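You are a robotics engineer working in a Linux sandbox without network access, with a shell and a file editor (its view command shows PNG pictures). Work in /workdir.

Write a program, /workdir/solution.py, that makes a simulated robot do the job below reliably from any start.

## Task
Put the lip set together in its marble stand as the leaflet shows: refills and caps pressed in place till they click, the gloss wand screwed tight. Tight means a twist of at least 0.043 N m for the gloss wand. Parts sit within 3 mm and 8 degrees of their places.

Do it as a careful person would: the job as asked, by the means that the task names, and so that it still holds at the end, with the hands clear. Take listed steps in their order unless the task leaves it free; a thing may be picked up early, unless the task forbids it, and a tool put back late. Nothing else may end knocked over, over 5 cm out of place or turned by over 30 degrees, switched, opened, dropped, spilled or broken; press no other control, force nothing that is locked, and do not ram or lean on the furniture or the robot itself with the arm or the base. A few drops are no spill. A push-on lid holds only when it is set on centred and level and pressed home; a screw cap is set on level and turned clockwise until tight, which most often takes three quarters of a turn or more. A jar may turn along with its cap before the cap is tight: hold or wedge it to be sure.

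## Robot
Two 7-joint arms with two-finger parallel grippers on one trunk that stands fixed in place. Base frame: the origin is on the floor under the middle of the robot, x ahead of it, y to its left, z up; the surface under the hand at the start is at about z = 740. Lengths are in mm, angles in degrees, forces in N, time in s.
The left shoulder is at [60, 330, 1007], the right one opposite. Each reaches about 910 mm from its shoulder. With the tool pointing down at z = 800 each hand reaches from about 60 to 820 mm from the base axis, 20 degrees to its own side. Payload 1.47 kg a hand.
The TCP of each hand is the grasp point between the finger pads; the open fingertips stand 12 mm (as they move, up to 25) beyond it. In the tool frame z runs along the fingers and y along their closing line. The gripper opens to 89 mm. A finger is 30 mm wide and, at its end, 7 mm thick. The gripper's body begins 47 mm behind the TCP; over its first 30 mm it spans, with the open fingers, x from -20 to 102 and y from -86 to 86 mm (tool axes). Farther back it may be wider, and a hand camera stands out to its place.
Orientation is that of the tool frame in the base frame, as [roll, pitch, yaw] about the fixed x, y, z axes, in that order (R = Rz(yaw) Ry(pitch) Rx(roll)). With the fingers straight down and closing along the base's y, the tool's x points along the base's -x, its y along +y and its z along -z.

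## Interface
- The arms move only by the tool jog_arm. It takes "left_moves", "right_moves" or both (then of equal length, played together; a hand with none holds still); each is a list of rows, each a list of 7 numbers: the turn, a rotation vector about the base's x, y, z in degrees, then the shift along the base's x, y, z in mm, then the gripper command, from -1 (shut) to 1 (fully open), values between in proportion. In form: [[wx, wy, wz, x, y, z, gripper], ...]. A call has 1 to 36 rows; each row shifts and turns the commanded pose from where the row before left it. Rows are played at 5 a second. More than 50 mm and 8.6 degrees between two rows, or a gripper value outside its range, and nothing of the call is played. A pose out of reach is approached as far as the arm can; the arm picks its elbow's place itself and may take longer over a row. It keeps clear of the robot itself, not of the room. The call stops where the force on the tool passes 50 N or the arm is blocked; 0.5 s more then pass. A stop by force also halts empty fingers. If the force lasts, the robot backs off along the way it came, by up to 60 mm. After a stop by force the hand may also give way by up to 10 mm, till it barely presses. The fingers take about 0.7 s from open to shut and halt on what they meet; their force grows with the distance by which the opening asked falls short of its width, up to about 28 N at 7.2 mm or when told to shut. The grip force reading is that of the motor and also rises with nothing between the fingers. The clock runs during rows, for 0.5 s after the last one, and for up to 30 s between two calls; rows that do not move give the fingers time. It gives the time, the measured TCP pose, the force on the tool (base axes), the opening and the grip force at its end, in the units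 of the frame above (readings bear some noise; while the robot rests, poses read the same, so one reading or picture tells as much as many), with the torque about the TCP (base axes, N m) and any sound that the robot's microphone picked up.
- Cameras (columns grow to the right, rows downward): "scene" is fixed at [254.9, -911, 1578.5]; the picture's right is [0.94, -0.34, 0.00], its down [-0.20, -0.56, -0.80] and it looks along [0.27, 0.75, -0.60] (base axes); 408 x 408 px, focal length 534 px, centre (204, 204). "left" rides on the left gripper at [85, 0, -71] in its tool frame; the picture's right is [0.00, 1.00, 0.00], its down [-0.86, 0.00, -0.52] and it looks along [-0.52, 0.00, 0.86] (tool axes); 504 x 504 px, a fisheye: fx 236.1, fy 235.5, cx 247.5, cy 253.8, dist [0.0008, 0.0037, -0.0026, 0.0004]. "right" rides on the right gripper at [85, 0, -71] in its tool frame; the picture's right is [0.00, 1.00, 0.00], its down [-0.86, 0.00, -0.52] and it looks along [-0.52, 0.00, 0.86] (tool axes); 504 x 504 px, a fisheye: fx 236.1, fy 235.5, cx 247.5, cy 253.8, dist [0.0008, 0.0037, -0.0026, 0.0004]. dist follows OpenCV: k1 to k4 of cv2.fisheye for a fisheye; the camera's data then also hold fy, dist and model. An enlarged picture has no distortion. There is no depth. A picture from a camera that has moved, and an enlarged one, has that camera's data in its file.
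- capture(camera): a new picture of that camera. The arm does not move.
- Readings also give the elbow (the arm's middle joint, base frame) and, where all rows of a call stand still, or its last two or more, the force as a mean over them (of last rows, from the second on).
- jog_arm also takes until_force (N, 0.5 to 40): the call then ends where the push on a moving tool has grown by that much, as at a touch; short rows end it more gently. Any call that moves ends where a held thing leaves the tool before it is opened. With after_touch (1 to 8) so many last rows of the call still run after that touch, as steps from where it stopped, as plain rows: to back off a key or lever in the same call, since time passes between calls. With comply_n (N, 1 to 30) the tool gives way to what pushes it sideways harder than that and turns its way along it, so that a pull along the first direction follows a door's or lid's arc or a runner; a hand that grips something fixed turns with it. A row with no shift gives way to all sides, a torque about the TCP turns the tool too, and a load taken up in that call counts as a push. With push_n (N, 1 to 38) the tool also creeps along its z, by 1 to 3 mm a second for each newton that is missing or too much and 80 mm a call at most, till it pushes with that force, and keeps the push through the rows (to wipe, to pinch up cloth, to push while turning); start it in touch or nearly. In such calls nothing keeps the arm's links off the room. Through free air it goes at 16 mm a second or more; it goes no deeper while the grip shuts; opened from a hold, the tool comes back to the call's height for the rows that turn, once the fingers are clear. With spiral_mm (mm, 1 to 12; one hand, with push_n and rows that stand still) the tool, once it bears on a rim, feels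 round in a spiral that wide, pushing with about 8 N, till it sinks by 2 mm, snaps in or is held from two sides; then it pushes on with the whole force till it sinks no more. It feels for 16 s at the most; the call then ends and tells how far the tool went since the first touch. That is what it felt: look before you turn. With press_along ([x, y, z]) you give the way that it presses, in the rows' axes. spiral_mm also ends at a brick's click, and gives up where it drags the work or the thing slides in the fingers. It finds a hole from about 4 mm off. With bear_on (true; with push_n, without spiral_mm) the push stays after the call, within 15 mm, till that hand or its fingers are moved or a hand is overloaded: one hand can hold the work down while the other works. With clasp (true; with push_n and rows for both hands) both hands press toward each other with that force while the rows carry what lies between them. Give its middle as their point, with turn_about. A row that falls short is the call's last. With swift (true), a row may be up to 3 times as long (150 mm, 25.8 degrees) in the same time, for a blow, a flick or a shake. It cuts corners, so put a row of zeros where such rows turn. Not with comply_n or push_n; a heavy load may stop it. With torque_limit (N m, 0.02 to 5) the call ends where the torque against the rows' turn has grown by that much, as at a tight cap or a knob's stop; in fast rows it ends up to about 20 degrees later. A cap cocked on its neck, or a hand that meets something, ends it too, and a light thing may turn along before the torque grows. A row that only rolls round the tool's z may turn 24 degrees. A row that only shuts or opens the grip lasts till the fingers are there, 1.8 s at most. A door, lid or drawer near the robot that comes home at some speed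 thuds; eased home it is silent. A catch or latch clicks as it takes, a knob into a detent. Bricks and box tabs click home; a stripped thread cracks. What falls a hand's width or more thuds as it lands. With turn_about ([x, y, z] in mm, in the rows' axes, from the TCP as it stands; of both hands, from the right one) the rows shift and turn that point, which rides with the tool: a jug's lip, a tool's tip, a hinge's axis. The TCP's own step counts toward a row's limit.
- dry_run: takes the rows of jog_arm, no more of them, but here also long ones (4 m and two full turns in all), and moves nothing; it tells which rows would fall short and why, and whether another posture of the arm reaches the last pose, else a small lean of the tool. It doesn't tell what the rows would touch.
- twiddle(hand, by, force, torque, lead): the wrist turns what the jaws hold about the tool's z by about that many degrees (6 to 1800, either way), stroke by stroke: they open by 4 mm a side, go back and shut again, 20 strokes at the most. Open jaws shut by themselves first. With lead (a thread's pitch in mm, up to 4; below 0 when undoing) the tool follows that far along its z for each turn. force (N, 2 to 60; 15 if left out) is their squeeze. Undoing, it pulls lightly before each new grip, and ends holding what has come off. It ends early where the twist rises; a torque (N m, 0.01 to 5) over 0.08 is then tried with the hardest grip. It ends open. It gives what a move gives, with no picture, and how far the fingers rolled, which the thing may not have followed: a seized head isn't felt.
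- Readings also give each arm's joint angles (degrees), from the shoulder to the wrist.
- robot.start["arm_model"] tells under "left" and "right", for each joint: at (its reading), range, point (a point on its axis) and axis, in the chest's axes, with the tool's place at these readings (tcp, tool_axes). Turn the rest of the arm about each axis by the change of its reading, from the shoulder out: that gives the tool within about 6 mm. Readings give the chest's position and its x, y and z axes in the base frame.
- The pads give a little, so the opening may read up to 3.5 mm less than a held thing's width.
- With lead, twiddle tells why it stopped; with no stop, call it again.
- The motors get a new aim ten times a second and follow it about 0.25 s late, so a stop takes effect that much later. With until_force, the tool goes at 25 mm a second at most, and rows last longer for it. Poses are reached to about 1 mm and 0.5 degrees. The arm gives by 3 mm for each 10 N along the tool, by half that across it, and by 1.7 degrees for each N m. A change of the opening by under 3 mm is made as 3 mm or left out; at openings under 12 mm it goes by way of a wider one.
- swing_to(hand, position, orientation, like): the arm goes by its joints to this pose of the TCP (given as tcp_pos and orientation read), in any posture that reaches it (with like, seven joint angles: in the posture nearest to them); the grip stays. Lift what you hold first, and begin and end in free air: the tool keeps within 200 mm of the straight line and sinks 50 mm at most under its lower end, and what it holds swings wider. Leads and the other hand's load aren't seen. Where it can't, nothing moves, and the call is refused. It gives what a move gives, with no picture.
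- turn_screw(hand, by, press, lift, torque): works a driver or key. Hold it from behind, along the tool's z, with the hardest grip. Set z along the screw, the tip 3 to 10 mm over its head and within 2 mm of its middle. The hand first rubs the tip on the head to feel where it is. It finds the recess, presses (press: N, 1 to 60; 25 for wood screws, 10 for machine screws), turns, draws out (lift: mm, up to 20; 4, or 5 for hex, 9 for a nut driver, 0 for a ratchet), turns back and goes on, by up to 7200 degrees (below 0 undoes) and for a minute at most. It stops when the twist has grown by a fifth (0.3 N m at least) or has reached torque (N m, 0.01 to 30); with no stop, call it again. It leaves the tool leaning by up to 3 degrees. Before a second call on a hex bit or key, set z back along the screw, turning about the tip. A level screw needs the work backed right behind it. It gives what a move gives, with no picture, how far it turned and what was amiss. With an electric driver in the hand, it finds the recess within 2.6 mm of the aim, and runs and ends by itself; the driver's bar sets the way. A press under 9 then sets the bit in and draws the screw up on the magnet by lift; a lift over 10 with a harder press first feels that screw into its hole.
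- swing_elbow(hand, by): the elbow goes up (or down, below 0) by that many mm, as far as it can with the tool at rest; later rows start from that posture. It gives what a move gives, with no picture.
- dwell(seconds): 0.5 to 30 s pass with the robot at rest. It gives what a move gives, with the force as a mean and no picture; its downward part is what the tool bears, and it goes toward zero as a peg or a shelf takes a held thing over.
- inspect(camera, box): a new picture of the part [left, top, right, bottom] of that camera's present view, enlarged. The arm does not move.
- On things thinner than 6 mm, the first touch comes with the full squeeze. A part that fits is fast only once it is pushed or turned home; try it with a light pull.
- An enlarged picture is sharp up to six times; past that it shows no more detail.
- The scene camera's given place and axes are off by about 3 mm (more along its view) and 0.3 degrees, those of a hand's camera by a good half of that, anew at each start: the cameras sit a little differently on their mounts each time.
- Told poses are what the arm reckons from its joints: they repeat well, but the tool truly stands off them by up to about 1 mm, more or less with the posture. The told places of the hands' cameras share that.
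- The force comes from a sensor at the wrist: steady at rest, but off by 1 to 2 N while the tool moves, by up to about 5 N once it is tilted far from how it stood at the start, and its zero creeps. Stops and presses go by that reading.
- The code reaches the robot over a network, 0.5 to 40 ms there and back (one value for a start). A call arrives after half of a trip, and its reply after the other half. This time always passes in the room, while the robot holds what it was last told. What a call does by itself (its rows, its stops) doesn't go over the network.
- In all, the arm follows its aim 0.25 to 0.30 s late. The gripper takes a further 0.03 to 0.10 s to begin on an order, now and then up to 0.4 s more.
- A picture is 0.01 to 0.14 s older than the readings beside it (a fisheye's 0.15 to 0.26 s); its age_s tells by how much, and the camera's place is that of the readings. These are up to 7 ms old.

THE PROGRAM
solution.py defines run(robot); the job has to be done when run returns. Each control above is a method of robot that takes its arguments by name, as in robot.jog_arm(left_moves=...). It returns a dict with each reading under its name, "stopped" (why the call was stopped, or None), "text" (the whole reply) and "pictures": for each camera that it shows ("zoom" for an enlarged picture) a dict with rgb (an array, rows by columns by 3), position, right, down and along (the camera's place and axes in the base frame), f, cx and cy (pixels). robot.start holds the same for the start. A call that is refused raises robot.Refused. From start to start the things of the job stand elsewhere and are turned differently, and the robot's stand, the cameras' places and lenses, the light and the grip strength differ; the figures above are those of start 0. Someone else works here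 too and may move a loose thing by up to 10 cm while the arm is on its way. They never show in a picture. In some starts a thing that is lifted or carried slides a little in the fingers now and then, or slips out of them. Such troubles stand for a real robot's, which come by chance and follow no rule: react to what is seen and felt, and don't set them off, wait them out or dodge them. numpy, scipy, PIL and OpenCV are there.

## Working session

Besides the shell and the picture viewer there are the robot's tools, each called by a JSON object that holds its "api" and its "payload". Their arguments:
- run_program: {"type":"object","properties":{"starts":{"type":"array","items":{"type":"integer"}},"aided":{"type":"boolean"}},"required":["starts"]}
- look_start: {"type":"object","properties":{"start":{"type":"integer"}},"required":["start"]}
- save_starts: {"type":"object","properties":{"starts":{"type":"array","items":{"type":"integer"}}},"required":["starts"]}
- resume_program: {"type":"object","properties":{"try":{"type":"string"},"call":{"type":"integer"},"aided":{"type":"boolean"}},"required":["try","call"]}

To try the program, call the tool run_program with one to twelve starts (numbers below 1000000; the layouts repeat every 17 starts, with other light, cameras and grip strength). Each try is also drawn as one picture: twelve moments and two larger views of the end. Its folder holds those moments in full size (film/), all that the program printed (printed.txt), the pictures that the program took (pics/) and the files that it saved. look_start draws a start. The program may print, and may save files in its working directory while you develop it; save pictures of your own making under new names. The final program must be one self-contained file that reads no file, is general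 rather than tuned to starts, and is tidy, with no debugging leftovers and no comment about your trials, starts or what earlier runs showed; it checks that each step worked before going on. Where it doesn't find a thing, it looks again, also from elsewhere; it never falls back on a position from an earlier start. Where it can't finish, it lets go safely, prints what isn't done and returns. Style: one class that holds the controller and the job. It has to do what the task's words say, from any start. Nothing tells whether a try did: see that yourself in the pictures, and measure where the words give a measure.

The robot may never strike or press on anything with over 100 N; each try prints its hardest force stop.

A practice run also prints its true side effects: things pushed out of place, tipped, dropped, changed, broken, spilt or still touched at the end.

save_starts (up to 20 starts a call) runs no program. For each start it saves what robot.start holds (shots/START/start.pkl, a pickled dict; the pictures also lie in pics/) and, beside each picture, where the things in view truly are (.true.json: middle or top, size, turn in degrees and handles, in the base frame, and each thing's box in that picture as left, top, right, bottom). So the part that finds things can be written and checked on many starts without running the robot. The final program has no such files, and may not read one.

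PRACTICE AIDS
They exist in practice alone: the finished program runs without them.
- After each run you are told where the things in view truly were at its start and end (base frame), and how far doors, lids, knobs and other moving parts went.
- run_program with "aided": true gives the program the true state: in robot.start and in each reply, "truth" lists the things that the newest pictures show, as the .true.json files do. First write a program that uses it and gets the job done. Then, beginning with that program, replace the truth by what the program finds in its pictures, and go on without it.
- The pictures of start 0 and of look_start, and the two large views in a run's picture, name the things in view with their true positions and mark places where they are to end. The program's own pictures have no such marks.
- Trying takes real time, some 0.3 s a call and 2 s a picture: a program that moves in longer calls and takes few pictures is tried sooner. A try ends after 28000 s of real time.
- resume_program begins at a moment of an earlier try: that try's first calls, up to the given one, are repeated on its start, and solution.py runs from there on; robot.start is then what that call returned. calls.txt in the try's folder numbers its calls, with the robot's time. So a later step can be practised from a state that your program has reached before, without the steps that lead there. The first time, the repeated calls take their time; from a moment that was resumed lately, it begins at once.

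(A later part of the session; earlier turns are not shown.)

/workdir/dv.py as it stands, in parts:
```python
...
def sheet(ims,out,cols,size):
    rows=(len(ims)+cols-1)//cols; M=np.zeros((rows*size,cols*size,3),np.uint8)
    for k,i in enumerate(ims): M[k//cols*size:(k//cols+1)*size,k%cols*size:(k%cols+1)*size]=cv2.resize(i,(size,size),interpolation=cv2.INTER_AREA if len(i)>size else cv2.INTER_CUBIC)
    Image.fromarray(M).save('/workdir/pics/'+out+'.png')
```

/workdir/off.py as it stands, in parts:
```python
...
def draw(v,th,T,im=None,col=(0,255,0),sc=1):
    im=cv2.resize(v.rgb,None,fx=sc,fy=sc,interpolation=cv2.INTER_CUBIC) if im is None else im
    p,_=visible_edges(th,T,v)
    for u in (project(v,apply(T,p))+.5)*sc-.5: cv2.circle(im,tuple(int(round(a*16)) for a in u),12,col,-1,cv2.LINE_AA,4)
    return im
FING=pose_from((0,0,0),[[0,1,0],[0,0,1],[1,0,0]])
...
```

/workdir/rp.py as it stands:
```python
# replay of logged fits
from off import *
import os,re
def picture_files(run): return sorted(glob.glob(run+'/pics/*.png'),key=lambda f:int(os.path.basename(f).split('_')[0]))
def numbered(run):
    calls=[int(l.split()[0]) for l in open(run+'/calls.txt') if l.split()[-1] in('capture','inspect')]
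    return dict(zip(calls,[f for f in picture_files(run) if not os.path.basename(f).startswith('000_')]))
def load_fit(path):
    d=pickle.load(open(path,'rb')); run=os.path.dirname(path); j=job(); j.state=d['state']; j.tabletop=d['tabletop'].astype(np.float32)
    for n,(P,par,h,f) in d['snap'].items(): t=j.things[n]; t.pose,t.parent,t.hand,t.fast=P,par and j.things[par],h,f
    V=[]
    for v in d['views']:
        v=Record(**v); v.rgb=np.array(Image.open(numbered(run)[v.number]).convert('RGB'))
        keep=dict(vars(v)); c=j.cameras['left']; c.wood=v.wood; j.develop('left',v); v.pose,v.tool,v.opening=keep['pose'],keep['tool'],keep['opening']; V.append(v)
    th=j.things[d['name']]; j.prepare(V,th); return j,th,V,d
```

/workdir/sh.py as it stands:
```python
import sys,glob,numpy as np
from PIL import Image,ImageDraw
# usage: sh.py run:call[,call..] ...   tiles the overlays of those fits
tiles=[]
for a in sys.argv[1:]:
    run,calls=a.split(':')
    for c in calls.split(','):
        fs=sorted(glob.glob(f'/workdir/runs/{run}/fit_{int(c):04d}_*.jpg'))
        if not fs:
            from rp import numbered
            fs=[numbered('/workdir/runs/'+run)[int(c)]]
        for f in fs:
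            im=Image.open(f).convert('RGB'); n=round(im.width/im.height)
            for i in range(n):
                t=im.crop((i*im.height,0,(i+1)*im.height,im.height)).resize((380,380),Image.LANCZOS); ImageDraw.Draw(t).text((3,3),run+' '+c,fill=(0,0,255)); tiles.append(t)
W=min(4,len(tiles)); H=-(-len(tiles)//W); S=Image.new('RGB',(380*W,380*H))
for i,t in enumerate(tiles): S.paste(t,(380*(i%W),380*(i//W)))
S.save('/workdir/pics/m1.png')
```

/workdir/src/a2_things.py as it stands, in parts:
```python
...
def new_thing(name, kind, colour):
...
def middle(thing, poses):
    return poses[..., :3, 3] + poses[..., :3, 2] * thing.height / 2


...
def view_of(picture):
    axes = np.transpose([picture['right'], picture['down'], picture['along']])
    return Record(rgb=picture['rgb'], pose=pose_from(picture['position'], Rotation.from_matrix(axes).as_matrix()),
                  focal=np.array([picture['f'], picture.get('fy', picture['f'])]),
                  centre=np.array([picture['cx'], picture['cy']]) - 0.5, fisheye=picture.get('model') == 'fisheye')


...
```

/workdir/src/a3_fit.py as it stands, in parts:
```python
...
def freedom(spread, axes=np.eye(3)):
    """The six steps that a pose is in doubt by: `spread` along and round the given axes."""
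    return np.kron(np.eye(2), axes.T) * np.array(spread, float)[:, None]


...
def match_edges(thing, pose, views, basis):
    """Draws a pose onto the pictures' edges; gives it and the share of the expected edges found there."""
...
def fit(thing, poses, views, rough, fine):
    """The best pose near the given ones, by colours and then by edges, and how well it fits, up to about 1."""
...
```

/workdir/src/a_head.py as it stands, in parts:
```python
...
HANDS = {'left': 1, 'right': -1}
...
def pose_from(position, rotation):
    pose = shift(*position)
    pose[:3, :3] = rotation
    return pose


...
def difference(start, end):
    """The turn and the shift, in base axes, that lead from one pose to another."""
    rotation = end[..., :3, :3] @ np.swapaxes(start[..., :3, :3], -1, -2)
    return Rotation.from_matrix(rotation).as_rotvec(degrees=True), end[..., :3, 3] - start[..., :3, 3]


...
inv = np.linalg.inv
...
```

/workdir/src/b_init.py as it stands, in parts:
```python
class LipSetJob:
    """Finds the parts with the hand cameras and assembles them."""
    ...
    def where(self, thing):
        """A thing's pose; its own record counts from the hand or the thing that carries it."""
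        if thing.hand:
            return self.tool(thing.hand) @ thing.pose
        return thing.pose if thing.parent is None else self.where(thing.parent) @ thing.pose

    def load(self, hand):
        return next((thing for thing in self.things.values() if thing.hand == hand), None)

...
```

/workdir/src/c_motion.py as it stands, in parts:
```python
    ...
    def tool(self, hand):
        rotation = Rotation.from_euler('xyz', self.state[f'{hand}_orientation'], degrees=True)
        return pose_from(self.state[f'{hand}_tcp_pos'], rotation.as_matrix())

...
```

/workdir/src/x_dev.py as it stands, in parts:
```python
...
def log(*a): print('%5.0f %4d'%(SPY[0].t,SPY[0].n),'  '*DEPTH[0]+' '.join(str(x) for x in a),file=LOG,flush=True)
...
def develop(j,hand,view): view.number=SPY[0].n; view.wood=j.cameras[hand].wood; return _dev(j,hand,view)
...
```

View /workdir/runs/021_start7/film.png

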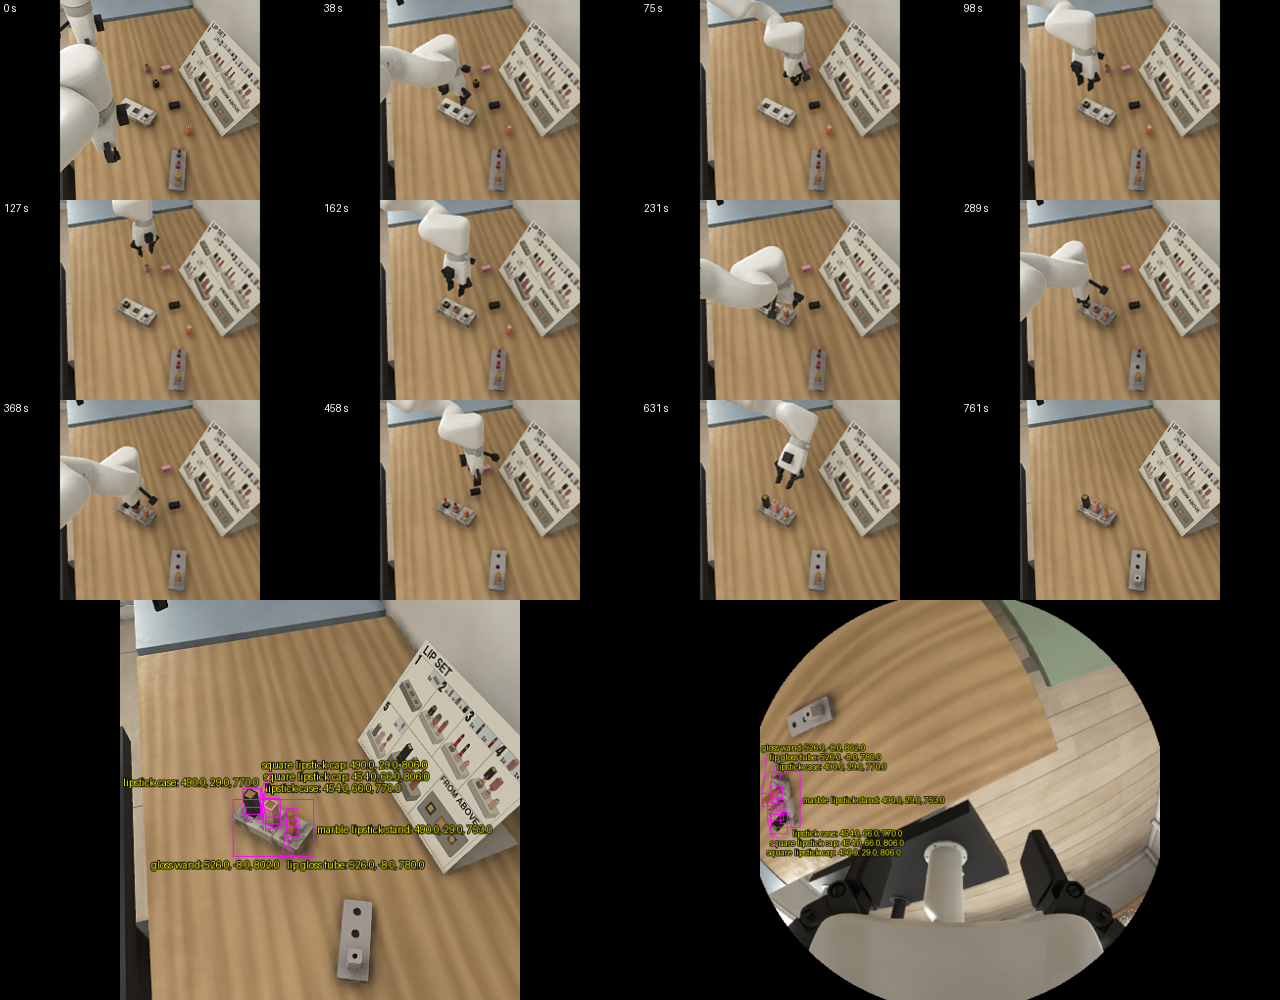

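```bash
cd /workdir; cp -r src src_v1; cat > seg.sh <<'EOF'
#!/bin/bash
# seg.sh run from to
awk -v a=$2 -v b=$3 '$2>=a && $2<=b' /workdir/runs/$1/log.txt | grep -v '{$' | sed 's/  */ /g; s/the commanded pose is now.*//' | cut -c1-${4:-200}
EOF
chmod +x seg.sh; ./seg.sh 021_start1 88 125; echo; ./seg.sh 021_start1 240 285; echo; ./seg.sh 021_start2 36 125
```

```text
 134 90 refit pink case left False [0.00/-0.86/-1.0 0.01/-1.00/-1.0] moved [0. 0. 0.] -> [585.1 255.7 763. ] lean 0.0 in None err [ 32.1 -48.3 1. ] tilt 0
 135 91 } take pink case False
 150 100 recognise pink case True [0.04/-0.77/-1.0 0.02/-1.00/-1.0 0.98/0.75/0.2 0.26/0.08/-0.6] moved [-30.5 48.6 -1. ] -> [554.6 304.2 762. ] lean 0.1 in None err [1.6 0.2 0. ] tilt 0
 150 100 } locate pink case True
 150 100 plan pink case left cost 18 pick tilt 0 hold [ 0. 0. 46.4] lean 0 cpu 0.3
 156 104 refit pink case left True [0.96/0.65/0.2] moved [0.2 0.7 0.8] -> [554.8 305. 762.9] lean 0.1 in None err [1.8 1. 0.9] tilt 0
 160 107 refit pink case left True [0.98/0.78/0.6] moved [0.2 0.2 0. ] -> [555. 305.1 762.9] lean 0.1 in None err [2. 1.1 0.9] tilt 0
 166 112 } take pink case True
 166 112 lookout pink case offset [ 0. -20. 58.2] tilt 0 cam down cpu 0.1
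 174 118 refit pink case left True [0.98/0.77/0.5] moved [ 1.4 -0.2 -0.1] -> [438.4 -80.2 827.9] lean 0.2 in left err [ 2.4 -0.2 0.9] tilt 0
 176 120 refit stand left True [0.93/0.68/0.5] moved [ 1. -0. 0.1] -> [438.7 -58.7 753.9] lean 0.1 in None err [ 2.7 -0.7 0.9] tilt 0

 357 240 > jog_arm {'comply_n': 2} [469.0, -97.6, 821.9] F [-0.1, -0.3, 0.8] T [0.03, -0.01, 0.02] w 13.6 the force on the tool changed by as much as was asked; the c 
 357 240 } insert red refill True off goal (tool axes) [-1.1 0.2 -0.9] base [0.1 1.1 0.9]
 357 240 } deliver red refill 
 360 241 > jog_arm {'push_n': 10, 'comply_n': 2} [470.0, -97.5, 821.9] F [-0.9, -0.4, 10.1] T [0.02, 0.07, 0.01] w 13.6 
 362 242 > jog_arm {'push_n': 14, 'comply_n': 2} [469.9, -97.5, 821.7] F [-0.9, -0.5, 13.1] T [0.0, 0.01, 0.01] w 13.6 
 364 243 > jog_arm {'push_n': 17, 'comply_n': 2} [469.5, -97.6, 820.5] F [-1.4, -1.7, 16.6] T [-0.06, 0.03, 0.01] w 13.6 {'heard': 'snap'}
 364 243 } fasten red refill True
 367 245 let_go red refill None
 378 257 recognise stand True [0.95/0.92/0.5] moved [-0.1 -1.4 -0.7] -> [433. -61. 753.1] lean 0.0 in None err [-1. -1. 0.1] tilt 0
 378 257 recognise red refill True [0.73/0.57/-0.7 0.50/0.31/0.0 0.71/0.53/-0.6 0.73/0.71/0.6] moved [-2. -2.8 4. ] -> [ 465.5 -102.3 793. ] lean 8.6 in None err [-3.5 -3.3 3. ] tilt 0
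 378 257 } locate red refill True
 378 257 plan red refill right cost 12 pick tilt 9 hold [ 0. -0. 64.5] lean 0 cpu 0.8
 383 261 refit red refill right False [0.80/0.77/-1.0 0.79/0.78/-0.9] moved [0. 0. 0.] -> [ 465.5 -102.3 793. ] lean 8.6 in None err [-3.5 -3.3 3. ] tilt 0
 383 261 } take red refill False
 393 268 recognise red refill True [0.53/0.73/-0.6 0.37/0.22/0.0 0.49/0.73/-1.0 0.85/0.75/-0.1] moved [ 0.2 3.3 -1.1] -> [465.7 -99. 791.9] lean 4.5 in black case err [-3.3 0. 1.9] tilt 0
 393 268 } locate red refill True
 393 268 plan red refill right cost 12 pick tilt 5 hold [ 0. 0. 64.5] lean 0 cpu 0.7
 397 272 refit red refill right True [0.81/0.77/0.3 0.80/0.75/-0.1] moved [-0.4 -0.7 0.1] -> [465.3 -99.7 792. ] lean 4.5 in black case err [-3.7 -0.7 2. ] tilt 0
 400 275 refit red refill right True [0.85/0.76/0.9] moved [-0.2 -0. -0.2] -> [465.1 -99.7 791.8] lean 4.4 in black case err [-3.9 -0.7 1.8] tilt 0
 405 278 } take red refill True
 407 279 > jog_arm {'push_n': 10, 'comply_n': 2} [468.8, -98.7, 822.5] F [-1.4, -0.7, 10.5] T [0.0, 0.02, 0.01] w 13.9 
 410 280 > jog_arm {'push_n': 14, 'comply_n': 2} [468.6, -98.8, 822.4] F [-0.9, -0.6, 13.2] T [0.04, -0.03, 0.01] w 13.9 
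 412 281 > jog_arm {'push_n': 17, 'comply_n': 2} [468.8, -98.8, 822.4] F [-2.1, -1.3, 17.2] T [-0.02, 0.07, 0.01] w 13.9 
 414 282 > jog_arm {'push_n': 20, 'comply_n': 2} [468.7, -98.9, 822.3] F [-1.5, -1.2, 19.6] T [0.0, 0.02, 0.0] w 13.9 
 416 283 > jog_arm {'push_n': 23, 'comply_n': 2} [468.7, -99.1, 820.2] F [-0.4, -0.7, 20.6] T [-0.01, -0.06, 0.01] w 13.9 
 418 284 > jog_arm {'push_n': 26, 'comply_n': 2} [469.1, -98.9, 820.0] F [-2.4, -1.8, 26.6] T [-0.03, 0.0, 0.0] w 13.9 
 418 284 } fasten red refill False

 56 38 refit black case right True [0.91/0.49/0.4] moved [-0.3 -1.1 0.1] -> [ 501.8 -103.9 762.8] lean 0.2 in None err [-0.2 -0.9 0.8] tilt 0
 61 41 refit black case right False [0.00/-0.86/-1.0 0.00/-0.98/-1.0] moved [0. 0. 0.] -> [ 501.8 -103.9 762.8] lean 0.2 in None err [67.8 50.1 0.8] tilt 0
 62 42 } take black case False
 75 51 recognise black case False [0.00/-0.82/-0.8 0.00/-0.99/-0.8 0.00/-0.84/-1.0 0.00/-0.79/-1.0] moved [0. 0. 0.] -> [ 501.8 -103.9 762.8] lean 0.2 in None err [67.8 50.1 0.8] tilt 0
 82 57 guesses black case [array([702., -37., 752.]), array([702., -37., 752.]), array([687., -38., 762.])]
 92 63 recognise black case False [0.51/0.68/-0.4 0.48/0.54/-1.0 0.51/0.68/-0.4 0.50/0.75/-0.4] moved [0. 0. 0.] -> [702. -37.3 752.5] lean 90.0 in None err [ 127. -100.3 -9.5] tilt 0
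 104 69 recognise black case False [0.53/0.64/-0.7 0.51/0.55/-1.0 0.52/0.64/-0.7 0.57/0.68/-0.7] moved [0. 0. 0.] -> [702.2 -37.3 752.5] lean 90.0 in None err [ 127.2 -100.3 -9.5] tilt 0
 114 75 recognise black case False [0.06/0.40/-0.7 0.06/0.27/-1.0 0.61/0.78/-0.9 0.29/0.76/-0.9] moved [0. 0. 0.] -> [686.6 -37.7 762. ] lean 180.0 in None err [ 111.6 -100.7 0. ] tilt 0
 133 89 guesses black case [array([702., -36., 752.]), array([702., -36., 752.]), array([ 436., -155., 762.])]
 144 95 recognise black case False [0.53/0.65/-0.6 0.54/0.54/-1.0 0.55/0.69/-0.4 0.52/0.76/-0.1] moved [0. 0. 0.] -> [701.6 -36. 752.5] lean 90.0 in None err [126.6 -99. -9.5] tilt 0
 156 101 recognise black case False [0.59/0.71/-0.2 0.56/0.55/-1.0 0.53/0.70/-0.3 0.57/0.83/0.1] moved [0. 0. 0.] -> [701.6 -36. 752.5] lean 90.0 in None err [126.6 -99. -9.5] tilt 0
 165 107 recognise black case True [0.92/0.63/0.6 0.49/-0.06/-0.9] moved [-1.4 0.8 0.5] -> [ 434.5 -154.2 762.5] lean 0.0 in None err [ 0.5 -0.2 0.5] tilt 0
 165 107 } locate black case True
 165 107 plan black case right cost 21 pick tilt 0 hold [-0. -0. 46.4] lean 0 cpu 0.3
 169 111 refit black case right True [0.96/0.56/0.4] moved [-0.4 -0.9 0. ] -> [ 434.1 -155.1 762.6] lean 0.2 in None err [ 0.1 -1.1 0.6] tilt 0
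 173 114 refit black case right True [0.98/0.67/0.4] moved [ 0. -0.4 0.7] -> [ 434.1 -155.5 763.2] lean 0.2 in None err [ 0.1 -1.5 1.2] tilt 0
 179 119 } take black case True
 179 119 lookout black case offset [-22.4 -0.6 32.1] tilt 0 cam up cpu 0.1
 187 125 refit black case right False [0.53/0.73/0.6 0.52/0.73/0.6] moved [-0.1 0.2 0.2] -> [ 707.4 -171.6 804. ] lean 0.1 in right err [0.4 1.4 2. ] tilt 1
```

```bash
cd /workdir; python sh.py 021_start1:257,261,268,272 021_start2:125,310,364,452 021_start5:50 021_start7:250
```

```text
(no output)
```

View /workdir/pics/m1.png

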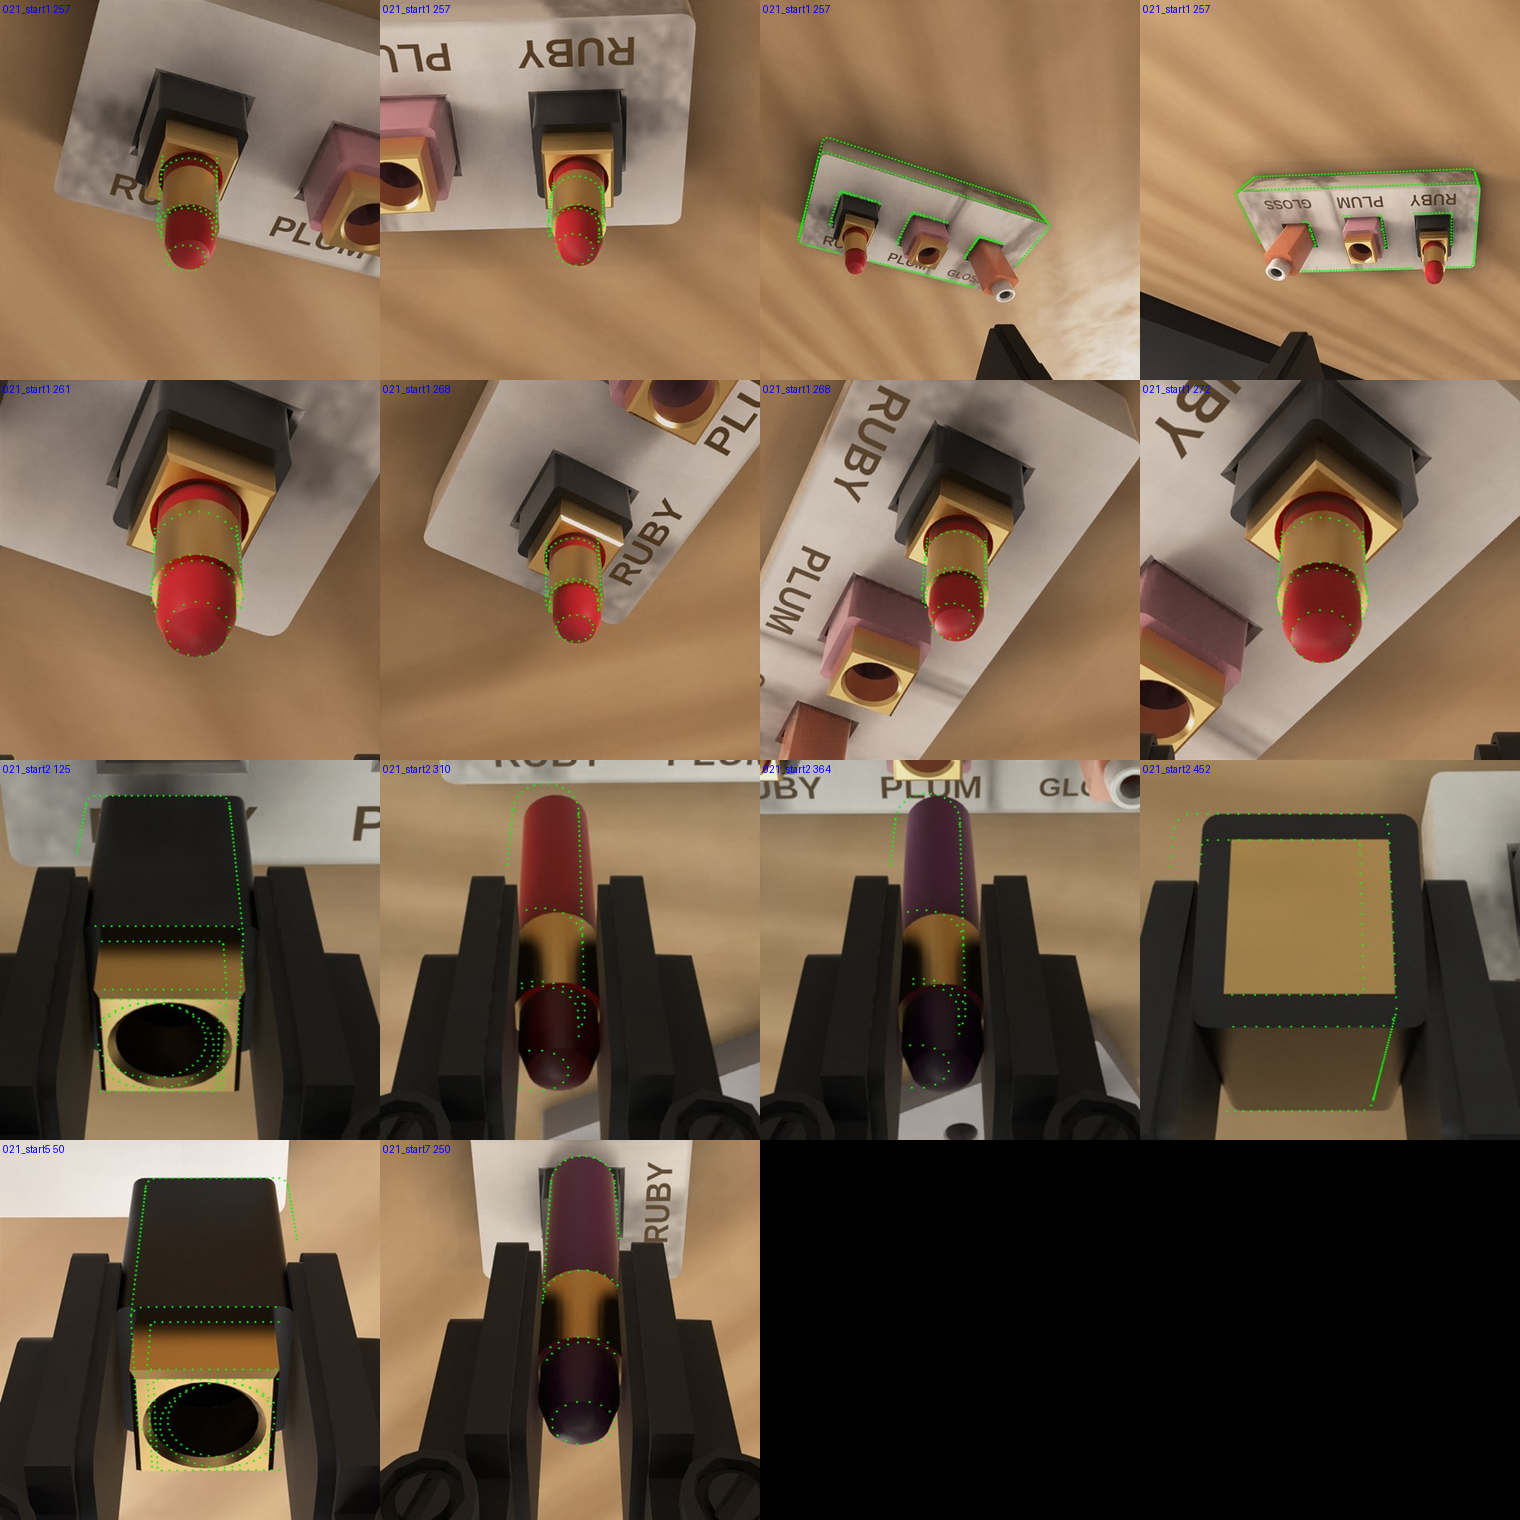

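```bash
cd /workdir; grep -h calibrate runs/021_start*/log.txt | sed 's/  */ /g' | tr '\n' '|'; echo; cat t_cal.py | head -30; head -12 runs/021_start2/calls.txt; ls runs/021_start2/pics | head -12; cat runs/021_start2/pics/002*.json | cut -c1-600
```

```text
 2 4 calibrate left [ 3.1 -1.1 -0.8]| 5 8 calibrate right [-2.1 0.5 1.4]| 2 4 calibrate left [-1.3 -0.9 0.7]| 5 8 calibrate right [-0.1 2.3 1.2]| 2 4 calibrate left [ 0.5 0. -1.8]| 5 8 calibrate right [-0. 0.6 0.6]| 2 4 calibrate left [-1.4 -1.3 3.2]| 5 8 calibrate right [ 1.7 0.6 -2.5]| 2 4 calibrate left [-2.6 -1.6 -0.9]| 5 8 calibrate right [ 1.9 -1.5 -0.5]| 2 4 calibrate left [-1.2 1.9 0.4]| 5 8 calibrate right [-0.8 -0.9 -0.2]|
from dims import *
D=data(); F=fingers(); SV=pickle.load(open('survey.pkl','rb'))
base=new_thing('f','fingers','black'); base.height=0
def load(s,cal=True):
    j=job(D[s])
    for n,T in SV[s].items():
        j.things[n].pose=T
        if j.things[n].kind in('refill','wand'): j.things[n].parent=j.things['holder']
    if cal:
      for h in HANDS:
        V=[dev(j,v) for v in F[s] if v['hand']==h]
        T,q=match_edges(base,V[0].tool@FING,V,(2.5,2.5,2.5,0,0,0))
        c=j.cameras[h]; c.correction=inv(c.mount)@FING@inv(T)@V[0].tool@c.mount
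    return j
def samples(cal=True):
  out=[]
  for s in F:
    j=load(s,cal)
    for tag in('stand','holder','case','cap','tube'):
        for v in views(j,D[s],tag):
            th=min([t for t in j.things.values() if t.kind==tag],key=lambda t:np.linalg.norm(mid(t,t.pose)-v.target))
            t=min([t for t in D[s]['truth'] if kind_of(t)==tag],key=lambda t:np.linalg.norm(t['centre']-v.target))
            j.prepare([v],th)
            starts=[th.pose]+([th.pose@turn(z=180)] if tag=='stand' else [th.pose@shift(z=48)@turn(y=180)] if tag=='cap' else [])
            R=[]
            for T in starts:
                T,sc=match_colours(th,T[None],[v],(4,4,0,0,0,15),7)
                R.append((*match_edges(th,T,[v],(1.5,1.5,1.0,0.2,0.2,3)),sc))
            T,q,_=max(R,key=lambda r:r[1] if tag!='cap' else r[2])
            e=mid(th,T)-mid(th,true_pose(t,th))
1 1.1 s dwell
2 1.1 s inspect
3 2.2 s dwell
4 2.2 s inspect
5 3.5 s dwell
6 3.5 s inspect
7 4.6 s dwell
8 4.6 s inspect
9 8.9 s swing_to
10 10.2 s swing_to
11 11.2 s dwell
12 11.2 s capture
000_left.json
000_left.png
000_right.json
000_right.png
000_scene.json
000_scene.png
002_zoom.json
002_zoom.png
004_zoom.json
004_zoom.png
006_zoom.json
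006_zoom.png
{"position": [306.7, 26.8, 1129.5], "right": [-0.0001, 1.0, 0.0014], "down": [0.8566, -0.0006, 0.5159], "along": [0.5159, 0.0012, -0.8566], "f": 574.4, "cx": 626.4, "cy": -40.4, "age_s": 0.182}
```

```bash
cd /workdir; cat > t_c3.py <<'EOF'
from rp import *
import json
ims=[]
for run,calls in (('021_start2',(6,8)),('021_start5',(6,8))):
    run='/workdir/runs/'+run; N=numbered(run); V=[]
    j=LipSetJob(Record(start=pickle.load(open('/workdir/shots/%s/start.pkl'%run.split('start')[1],'rb'))))
    for c in calls:
        p=json.load(open(N[c][:-3]+'json')); p['rgb']=np.array(Image.open(N[c]).convert('RGB')); V.append(j.develop('right',view_of(p)))
    expected=V[0].tool@FING; fg=new_thing('fingers','fingers','black')
    seen,q=match_edges(fg,expected,V,freedom((2.5,2.5,2.5,0,0,0))); print(q,(inv(V[0].tool)@seen)[:3,3], j.cameras['right'].mount[:3,3])
    for v in V: ims.append(draw(v,fg,seen,draw(v,fg,expected,col=(255,0,0))))
sheet(ims,'m1',4,400)
EOF
python t_c3.py; grep -h "refit.*in right" runs/020_start2/log.txt runs/020_start5/log.txt| sed 's/  */ /g' | cut -c1-170 | head -12
```

```text
0.7789855072463768 [ 0.07 -2.34 -1.19] [ 85.01  -1.5  -70.7 ]
0.8170289855072463 [-1.89  1.53  0.53] [ 84.58   1.2  -70.85]
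 76 50 refit black case right True [0.59/0.72 0.56/0.72] moved [-0.2 -0.5 0.4] -> [ 728. -171.8 804.2] lean 0.3 in right err [0. 0.2 2.2] tilt 0
 140 99 refit pink case right False [0.55/0.58 0.56/0.58] moved [-0.2 0. -0.1] -> [ 730.3 -223.5 828.6] lean 0.4 in right err [ 0.3 -0.5 1.6] tilt 0
 224 149 refit tube right True [0.66/0.62 0.70/0.48] moved [-1.5 -1. -0.6] -> [ 730.5 -277.3 839.5] lean 0.3 in right err [-1.5 -0.3 -0.5] tilt 0
 287 199 refit red refill right False [0.39/0.69 0.38/0.67] moved [-0.1 -0.4 -0.1] -> [ 677.6 -194.7 862.2] lean 0.0 in right err [1.6 1.3 4.2] tilt 0
 357 250 refit plum refill right True [0.96/0.65] moved [-0.6 0.7 0.4] -> [ 717.8 -226.9 872.6] lean 0.1 in right err [-1.2 0.1 1.6] tilt 0
 436 300 refit black cap right False [0.69/0.20 0.69/0.20] moved [ 0.1 -0. 0. ] -> [600.2 80.1 766.9] lean 90.2 in right err [0.2 1.1 0.9] tilt 90
 514 350 refit black cap right False [0.51/0.18 0.45/0.31] moved [-0.2 -0. -0.2] -> [ 684.8 -180.6 862.8] lean 0.5 in right err [-3.2 0.4 1.8] tilt 2
 531 363 refit black cap right True [0.99/0.45] moved [-0.4 0.2 -3. ] -> [599.8 80.5 763.4] lean 91.0 in right err [-1.2 1.5 1.4] tilt 91
 685 458 refit black cap right True [0.98/0.93] moved [1.2 0.2 0.3] -> [ 601.9 -159.9 766.7] lean 90.4 in right err [0.9 0.1 1.7] tilt 91
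 732 493 refit black cap right False [0.47/0.02 0.25/0.38] moved [-0.1 0. 0.3] -> [ 686.2 -180.4 864.1] lean 0.3 in right err [1.2 1.6 1.1] tilt 0
 740 505 refit black cap right False [0.55/-0.01 0.44/0.00] moved [ 0.1 -0.1 -0.1] -> [ 686.6 -181.7 862.8] lean 0.3 in right err [1.6 1.3 0.8] tilt 0
 754 517 refit black cap right True [1.00/0.38] moved [ 0.8 -0.7 1.4] -> [ 601. -160.1 768.1] lean 90.0 in right err [ 1. -0.1 1.1] tilt 90
```

View /workdir/pics/m1.png

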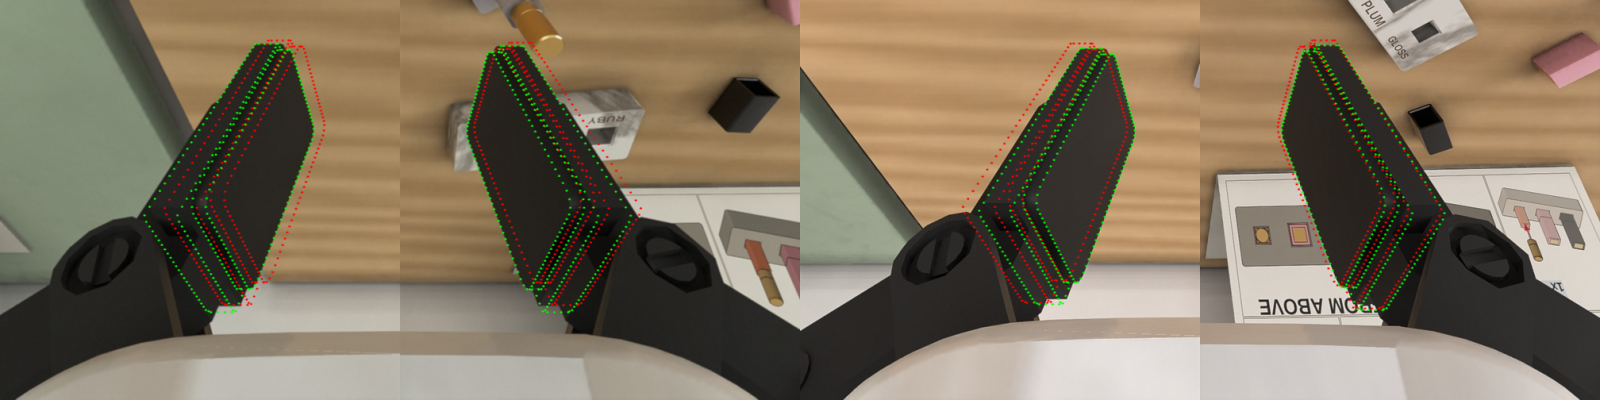

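```bash
cd /workdir; cat > t_c4.py <<'EOF'
from rp import *
for run in sys.argv[1:]:
  for f in sorted(glob.glob('runs/'+run+'/fit_*.pkl')):
    d=pickle.load(open(f,'rb')); h=d['snap'][d['name']][2]
    if not h: continue
    j,th,V,d=load_fit(f); T=j.tool(h); v=V[0]
    P=j.where(th); r=fit(th,P[None],V,None,freedom((1.5,1.5,1.5,1,1,1)))
    print(f[5:-4],h,'view-tool',(inv(T)@v.tool)[:3,3],'cam',(inv(T)@v.pose)[:3,3],'part y %.1f ->'%middle(th,th.pose)[1],middle(th,inv(T)@r.pose)-middle(th,th.pose),'%.2f'%r.support,'w',d['state'][h+'_width'],'roll',np.round(difference(P,r.pose)[0]@T[:3,:3],1))
EOF
python t_c4.py 021_start2 021_start5
```

```text
021_start2/fit_0125_black_case right view-tool [-0.26  2.79 -0.57] cam [ 84.82   3.67 -69.91] part y 0.0 -> [-0.56  2.72  0.64] 0.93 w 24.8 roll [-0.2  0.1 -0. ]
021_start2/fit_0197_pink_case right view-tool [ 1.18  1.77 -0.41] cam [ 86.33   2.66 -69.66] part y 0.0 -> [0.03 1.74 3.08] 0.98 w 24.8 roll [ 0.  -0.   0.1]
021_start2/fit_0260_tube right view-tool [ 1.21  2.   -0.33] cam [ 86.33   2.87 -69.61] part y 0.0 -> [1.4  1.91 3.05] 0.93 w 18.2 roll [ 0.  -0.  -0.1]
021_start2/fit_0310_red_refill right view-tool [-0.54  2.62 -0.42] cam [ 84.61   3.58 -69.66] part y 0.0 -> [-1.39  2.33 -0.23] 1.00 w 13.9 roll [ 1. -0.  0.]
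021_start2/fit_0364_plum_refill right view-tool [-0.33  2.66 -0.39] cam [ 84.84   3.66 -69.61] part y 0.0 -> [-1.47  2.4  -0.37] 0.97 w 13.9 roll [ 1.1 -0.1  0. ]
021_start2/fit_0414_black_cap right view-tool [-0.27  2.69 -0.38] cam [ 84.86   3.61 -69.65] part y -0.0 -> [-0.23  2.59 -0.39] 0.97 w 24.8 roll [ 0.1 -0.2  0.1]
021_start2/fit_0452_black_cap right view-tool [-0.23  2.92 -0.43] cam [ 84.92   3.84 -69.68] part y -0.0 -> [-0.35  2.87 -0.34] 1.00 w 24.8 roll [-0.  -0.2  0.2]
021_start2/fit_0468_black_cap right view-tool [-0.17  2.82 -0.37] cam [ 85.     3.79 -69.6 ] part y -0.0 -> [-0.32  2.75 -0.21] 1.00 w 24.8 roll [ 0.1 -0.2  0.1]
021_start2/fit_0484_black_cap right view-tool [-0.27  2.73 -0.36] cam [ 84.88   3.67 -69.61] part y -0.0 -> [-0.3   2.63 -0.55] 1.00 w 24.8 roll [ 0.1 -0.8  0.2]
021_start2/fit_0535_pink_cap left view-tool [ 1.03 -0.66  0.41] cam [ 83.99  -1.29 -69.38] part y 0.0 -> [-0.63 -0.59  0.89] 0.99 w 25.1 roll [-0.2  0.1  0.1]
021_start2/fit_0595_pink_cap right view-tool [ 0.71  1.25 -1.27] cam [ 85.85   2.14 -70.55] part y 0.0 -> [-0.43  1.18 -0.39] 0.34 w 24.8 roll [-0.   0.   0.1]
021_start2/fit_0606_pink_cap right view-tool [-0.99  1.36 -0.95] cam [ 83.94   2.3  -70.47] part y 0.1 -> [-1.65  0.89  0.43] 0.80 w 24.8 roll [ 0.1  0.3 -0.2]
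021_start2/fit_0618_pink_cap right view-tool [-1.12  1.06 -0.97] cam [ 83.87   2.01 -70.41] part y 0.1 -> [ 0.17  1.13 -0.82] 0.82 w 24.8 roll [ 0.2 -0.  -0.1]
021_start2/fit_0654_pink_cap right view-tool [-0.1   2.82 -0.27] cam [ 85.04   3.67 -69.53] part y 0.0 -> [-1.08  2.71  0.78] 1.00 w 24.8 roll [0.6 0.1 0.1]
021_start2/fit_0689_pink_cap right view-tool [ 1.16  1.67 -0.21] cam [ 86.35   2.53 -69.42] part y -0.0 -> [0.51 1.63 0.35] 1.00 w 24.8 roll [ 0.1 -0.1  0.1]
021_start2/fit_0741_wand right view-tool [-0.57  0.3   0.33] cam [ 84.4    1.16 -69.15] part y -0.0 -> [0.36 0.34 0.32] 0.76 w 18.8 roll [-0.2 -0.2  0.1]
021_start5/fit_0050_black_case right view-tool [-0.22 -2.49  0.01] cam [ 86.4   -2.86 -71.18] part y 0.0 -> [ 0.52 -2.51  0.05] 0.94 w 24.8 roll [-0.1 -0.  -0.2]
021_start5/fit_0098_pink_case left view-tool [-1.1   0.88 -0.33] cam [ 82.03  -1.05 -71.42] part y -0.0 -> [0.17 0.87 0.14] 0.99 w 24.8 roll [-0.3 -0.  -0. ]
021_start5/fit_0148_tube left view-tool [-1.28  0.94 -0.28] cam [ 81.8   -0.97 -71.43] part y -0.0 -> [-0.32  0.87  0.43] 0.90 w 18.1 roll [0.1 0.1 0. ]
021_start5/fit_0197_red_refill right view-tool [-0.83 -1.6   0.14] cam [ 85.72  -1.87 -71.13] part y 0.0 -> [ 0.03 -1.4  -0.06] 1.00 w 14.1 roll [-1.  0. -0.]
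021_start5/fit_0250_plum_refill right view-tool [ 1.48 -0.72  0.  ] cam [ 88.11  -0.91 -71.18] part y 0.0 -> [-0.38 -0.72  0.02] 0.99 w 14.1 roll [-0.3 -0.  -0. ]
021_start5/fit_0301_black_cap left view-tool [-1.52  0.03 -0.23] cam [ 81.68  -1.8  -71.25] part y -0.0 -> [-1.86 -0.02  0.35] 0.99 w 24.8 roll [-0.1 -0.3  0. ]
021_start5/fit_0334_black_cap right view-tool [ 0.58 -0.12  0.59] cam [ 87.14  -0.42 -70.66] part y 0.0 -> [ 0.43 -0.21  0.2 ] 1.00 w 25.2 roll [0.  0.1 0.3]
021_start5/fit_0348_black_cap right view-tool [-0.03 -0.18  0.33] cam [ 86.47  -0.5  -71.01] part y -0.1 -> [-0.68 -0.13 -0.15] 1.00 w 25.2 roll [ 0.1 -0.   0.1]
021_start5/fit_0383_black_cap right view-tool [ 0.88 -0.13  0.66] cam [ 87.41  -0.42 -70.64] part y 0.0 -> [ 1.1  -0.21  0.13] 1.00 w 24.8 roll [ 0.  -0.1  0.1]
021_start5/fit_0433_pink_cap left view-tool [-1.64  0.45 -0.43] cam [ 81.54  -1.41 -71.47] part y 0.0 -> [-1.82  0.4  -0.37] 0.98 w 24.8 roll [ 0.1 -0.2  0. ]
021_start5/fit_0471_pink_cap left view-tool [-0.15 -0.55 -0.5 ] cam [ 82.84  -2.48 -71.76] part y -0.0 -> [ 1.28 -0.63  0.53] 1.00 w 24.8 roll [0.1 1.  0. ]
021_start5/fit_0524_wand right view-tool [ 0.03 -0.04  0.24] cam [ 86.53  -0.23 -71.1 ] part y 0.0 -> [-1.15  0.02  0.04] 0.72 w 18.9 roll [-0.3 -0.2  0.1]
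```

```bash
cd /workdir; cat > t_c5.py <<'EOF'
from rp import *
for run in sys.argv[1:]:
  j=LipSetJob(Record(start=pickle.load(open('/workdir/shots/%s/start.pkl'%run.split('start')[1],'rb')))); D={h:[] for h in HANDS}
  for f in sorted(glob.glob('runs/'+run+'/fit_*.pkl')):
    d=pickle.load(open(f,'rb')); v=Record(**d['views'][-1]); j.state=d['state']
    for h in HANDS:
        T=j.tool(h)
        if np.linalg.norm(T[:3,3]-v.tool[:3,3])<6: D[h].append((T,v.tool@j.cameras[h].mount))
  for h in HANDS:
    T=np.array([a for a,b in D[h]]); C=np.array([b for a,b in D[h]])
    A=np.concatenate([T[:,:3,:3],np.tile(np.eye(3),(len(T),1,1))],2).reshape(-1,6)
    b=(C[:,:3,3]-T[:,:3,3]).ravel(); x=np.linalg.lstsq(A,b,rcond=None)[0]
    a=np.radians(31); M=pose_from((0,0,0),np.transpose([[0,1,0],[-np.cos(a),0,-np.sin(a)],[-np.sin(a),0,np.cos(a)]]))
    r=difference(T@M,C)[0].ravel(); y=np.linalg.lstsq(A,r,rcond=None)[0]
    print(run,h,len(T),'pos tool',x[:3],'base',x[3:],'res %.2f'%np.std(A@x-b),'| rot tool',y[:3],'base',y[3:],'res %.2f'%np.std(A@y-r),'| calibrated',(inv(T[0])@pickle.load(open(f,'rb'))['views'][0]['pose'])[:0,3])
EOF
python t_c5.py 021_start1 021_start2 021_start3 021_start4 021_start5 021_start7
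```

```text
021_start1 left 51 pos tool [ 85.     0.03 -71.31] base [ 0.66 -0.44 -0.82] res 0.15 | rot tool [-0.   -0.14  0.  ] base [-0.05 -0.04 -0.01] res 0.03 | calibrated []
021_start1 right 21 pos tool [ 84.87  -0.03 -71.85] base [-1.11 -0.73 -1.09] res 0.13 | rot tool [ 0.   -0.14 -0.18] base [-0.06 -0.04 -0.18] res 0.03 | calibrated []
021_start2 left 5 pos tool [ 85.06  -0.13 -70.74] base [ 0.82  0.28 -0.23] res 0.07 | rot tool [ 0.01 -0.11 -0.01] base [ 0.05  0.08 -0.09] res 0.02 | calibrated []
021_start2 right 136 pos tool [ 85.07   0.   -70.62] base [-0.08 -1.4   0.14] res 0.15 | rot tool [-0.   -0.14  0.01] base [ 0.06  0.06 -0.06] res 0.03 | calibrated []
021_start3 left 38 pos tool [ 85.09  -0.05 -70.72] base [ 0.6  -0.67 -0.24] res 0.14 | rot tool [ 0.   -0.15  0.  ] base [-0.   -0.    0.07] res 0.03 | calibrated []
021_start3 right 30 pos tool [ 85.08   0.03 -70.84] base [-1.33 -0.38 -0.02] res 0.13 | rot tool [ 0.01 -0.14 -0.04] base [-0.01 -0.01  0.03] res 0.03 | calibrated []
021_start4 left 46 pos tool [ 85.05  -0.05 -70.61] base [-0.56 -0.15 -0.1 ] res 0.15 | rot tool [ 0.   -0.14 -0.02] base [-0.1  -0.07 -0.03] res 0.03 | calibrated []
021_start4 right 43 pos tool [ 85.06  -0.01 -71.1 ] base [ 0.05  0.84 -0.39] res 0.17 | rot tool [ 0.01 -0.14 -0.03] base [-0.1  -0.08 -0.05] res 0.02 | calibrated []
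021_start5 left 33 pos tool [ 85.05  -0.01 -70.53] base [-0.89 -0.03 -0.09] res 0.14 | rot tool [ 0.   -0.14  0.03] base [-0.    0.07 -0.  ] res 0.03 | calibrated []
021_start5 right 47 pos tool [ 85.05  -0.05 -70.59] base [0.51 1.19 0.18] res 0.14 | rot tool [-0.02 -0.14 -0.02] base [-0.01  0.06 -0.04] res 0.03 | calibrated []
021_start7 left 35 pos tool [ 85.06  -0.03 -70.77] base [-0.37 -0.5  -0.23] res 0.17 | rot tool [-0.01 -0.14 -0.01] base [ 0.03  0.06 -0.01] res 0.03 | calibrated []
021_start7 right 33 pos tool [ 85.13   0.02 -70.23] base [-0.47  1.01  0.51] res 0.12 | rot tool [-0.01 -0.13 -0.06] base [ 0.04  0.06 -0.06] res 0.03 | calibrated []
```

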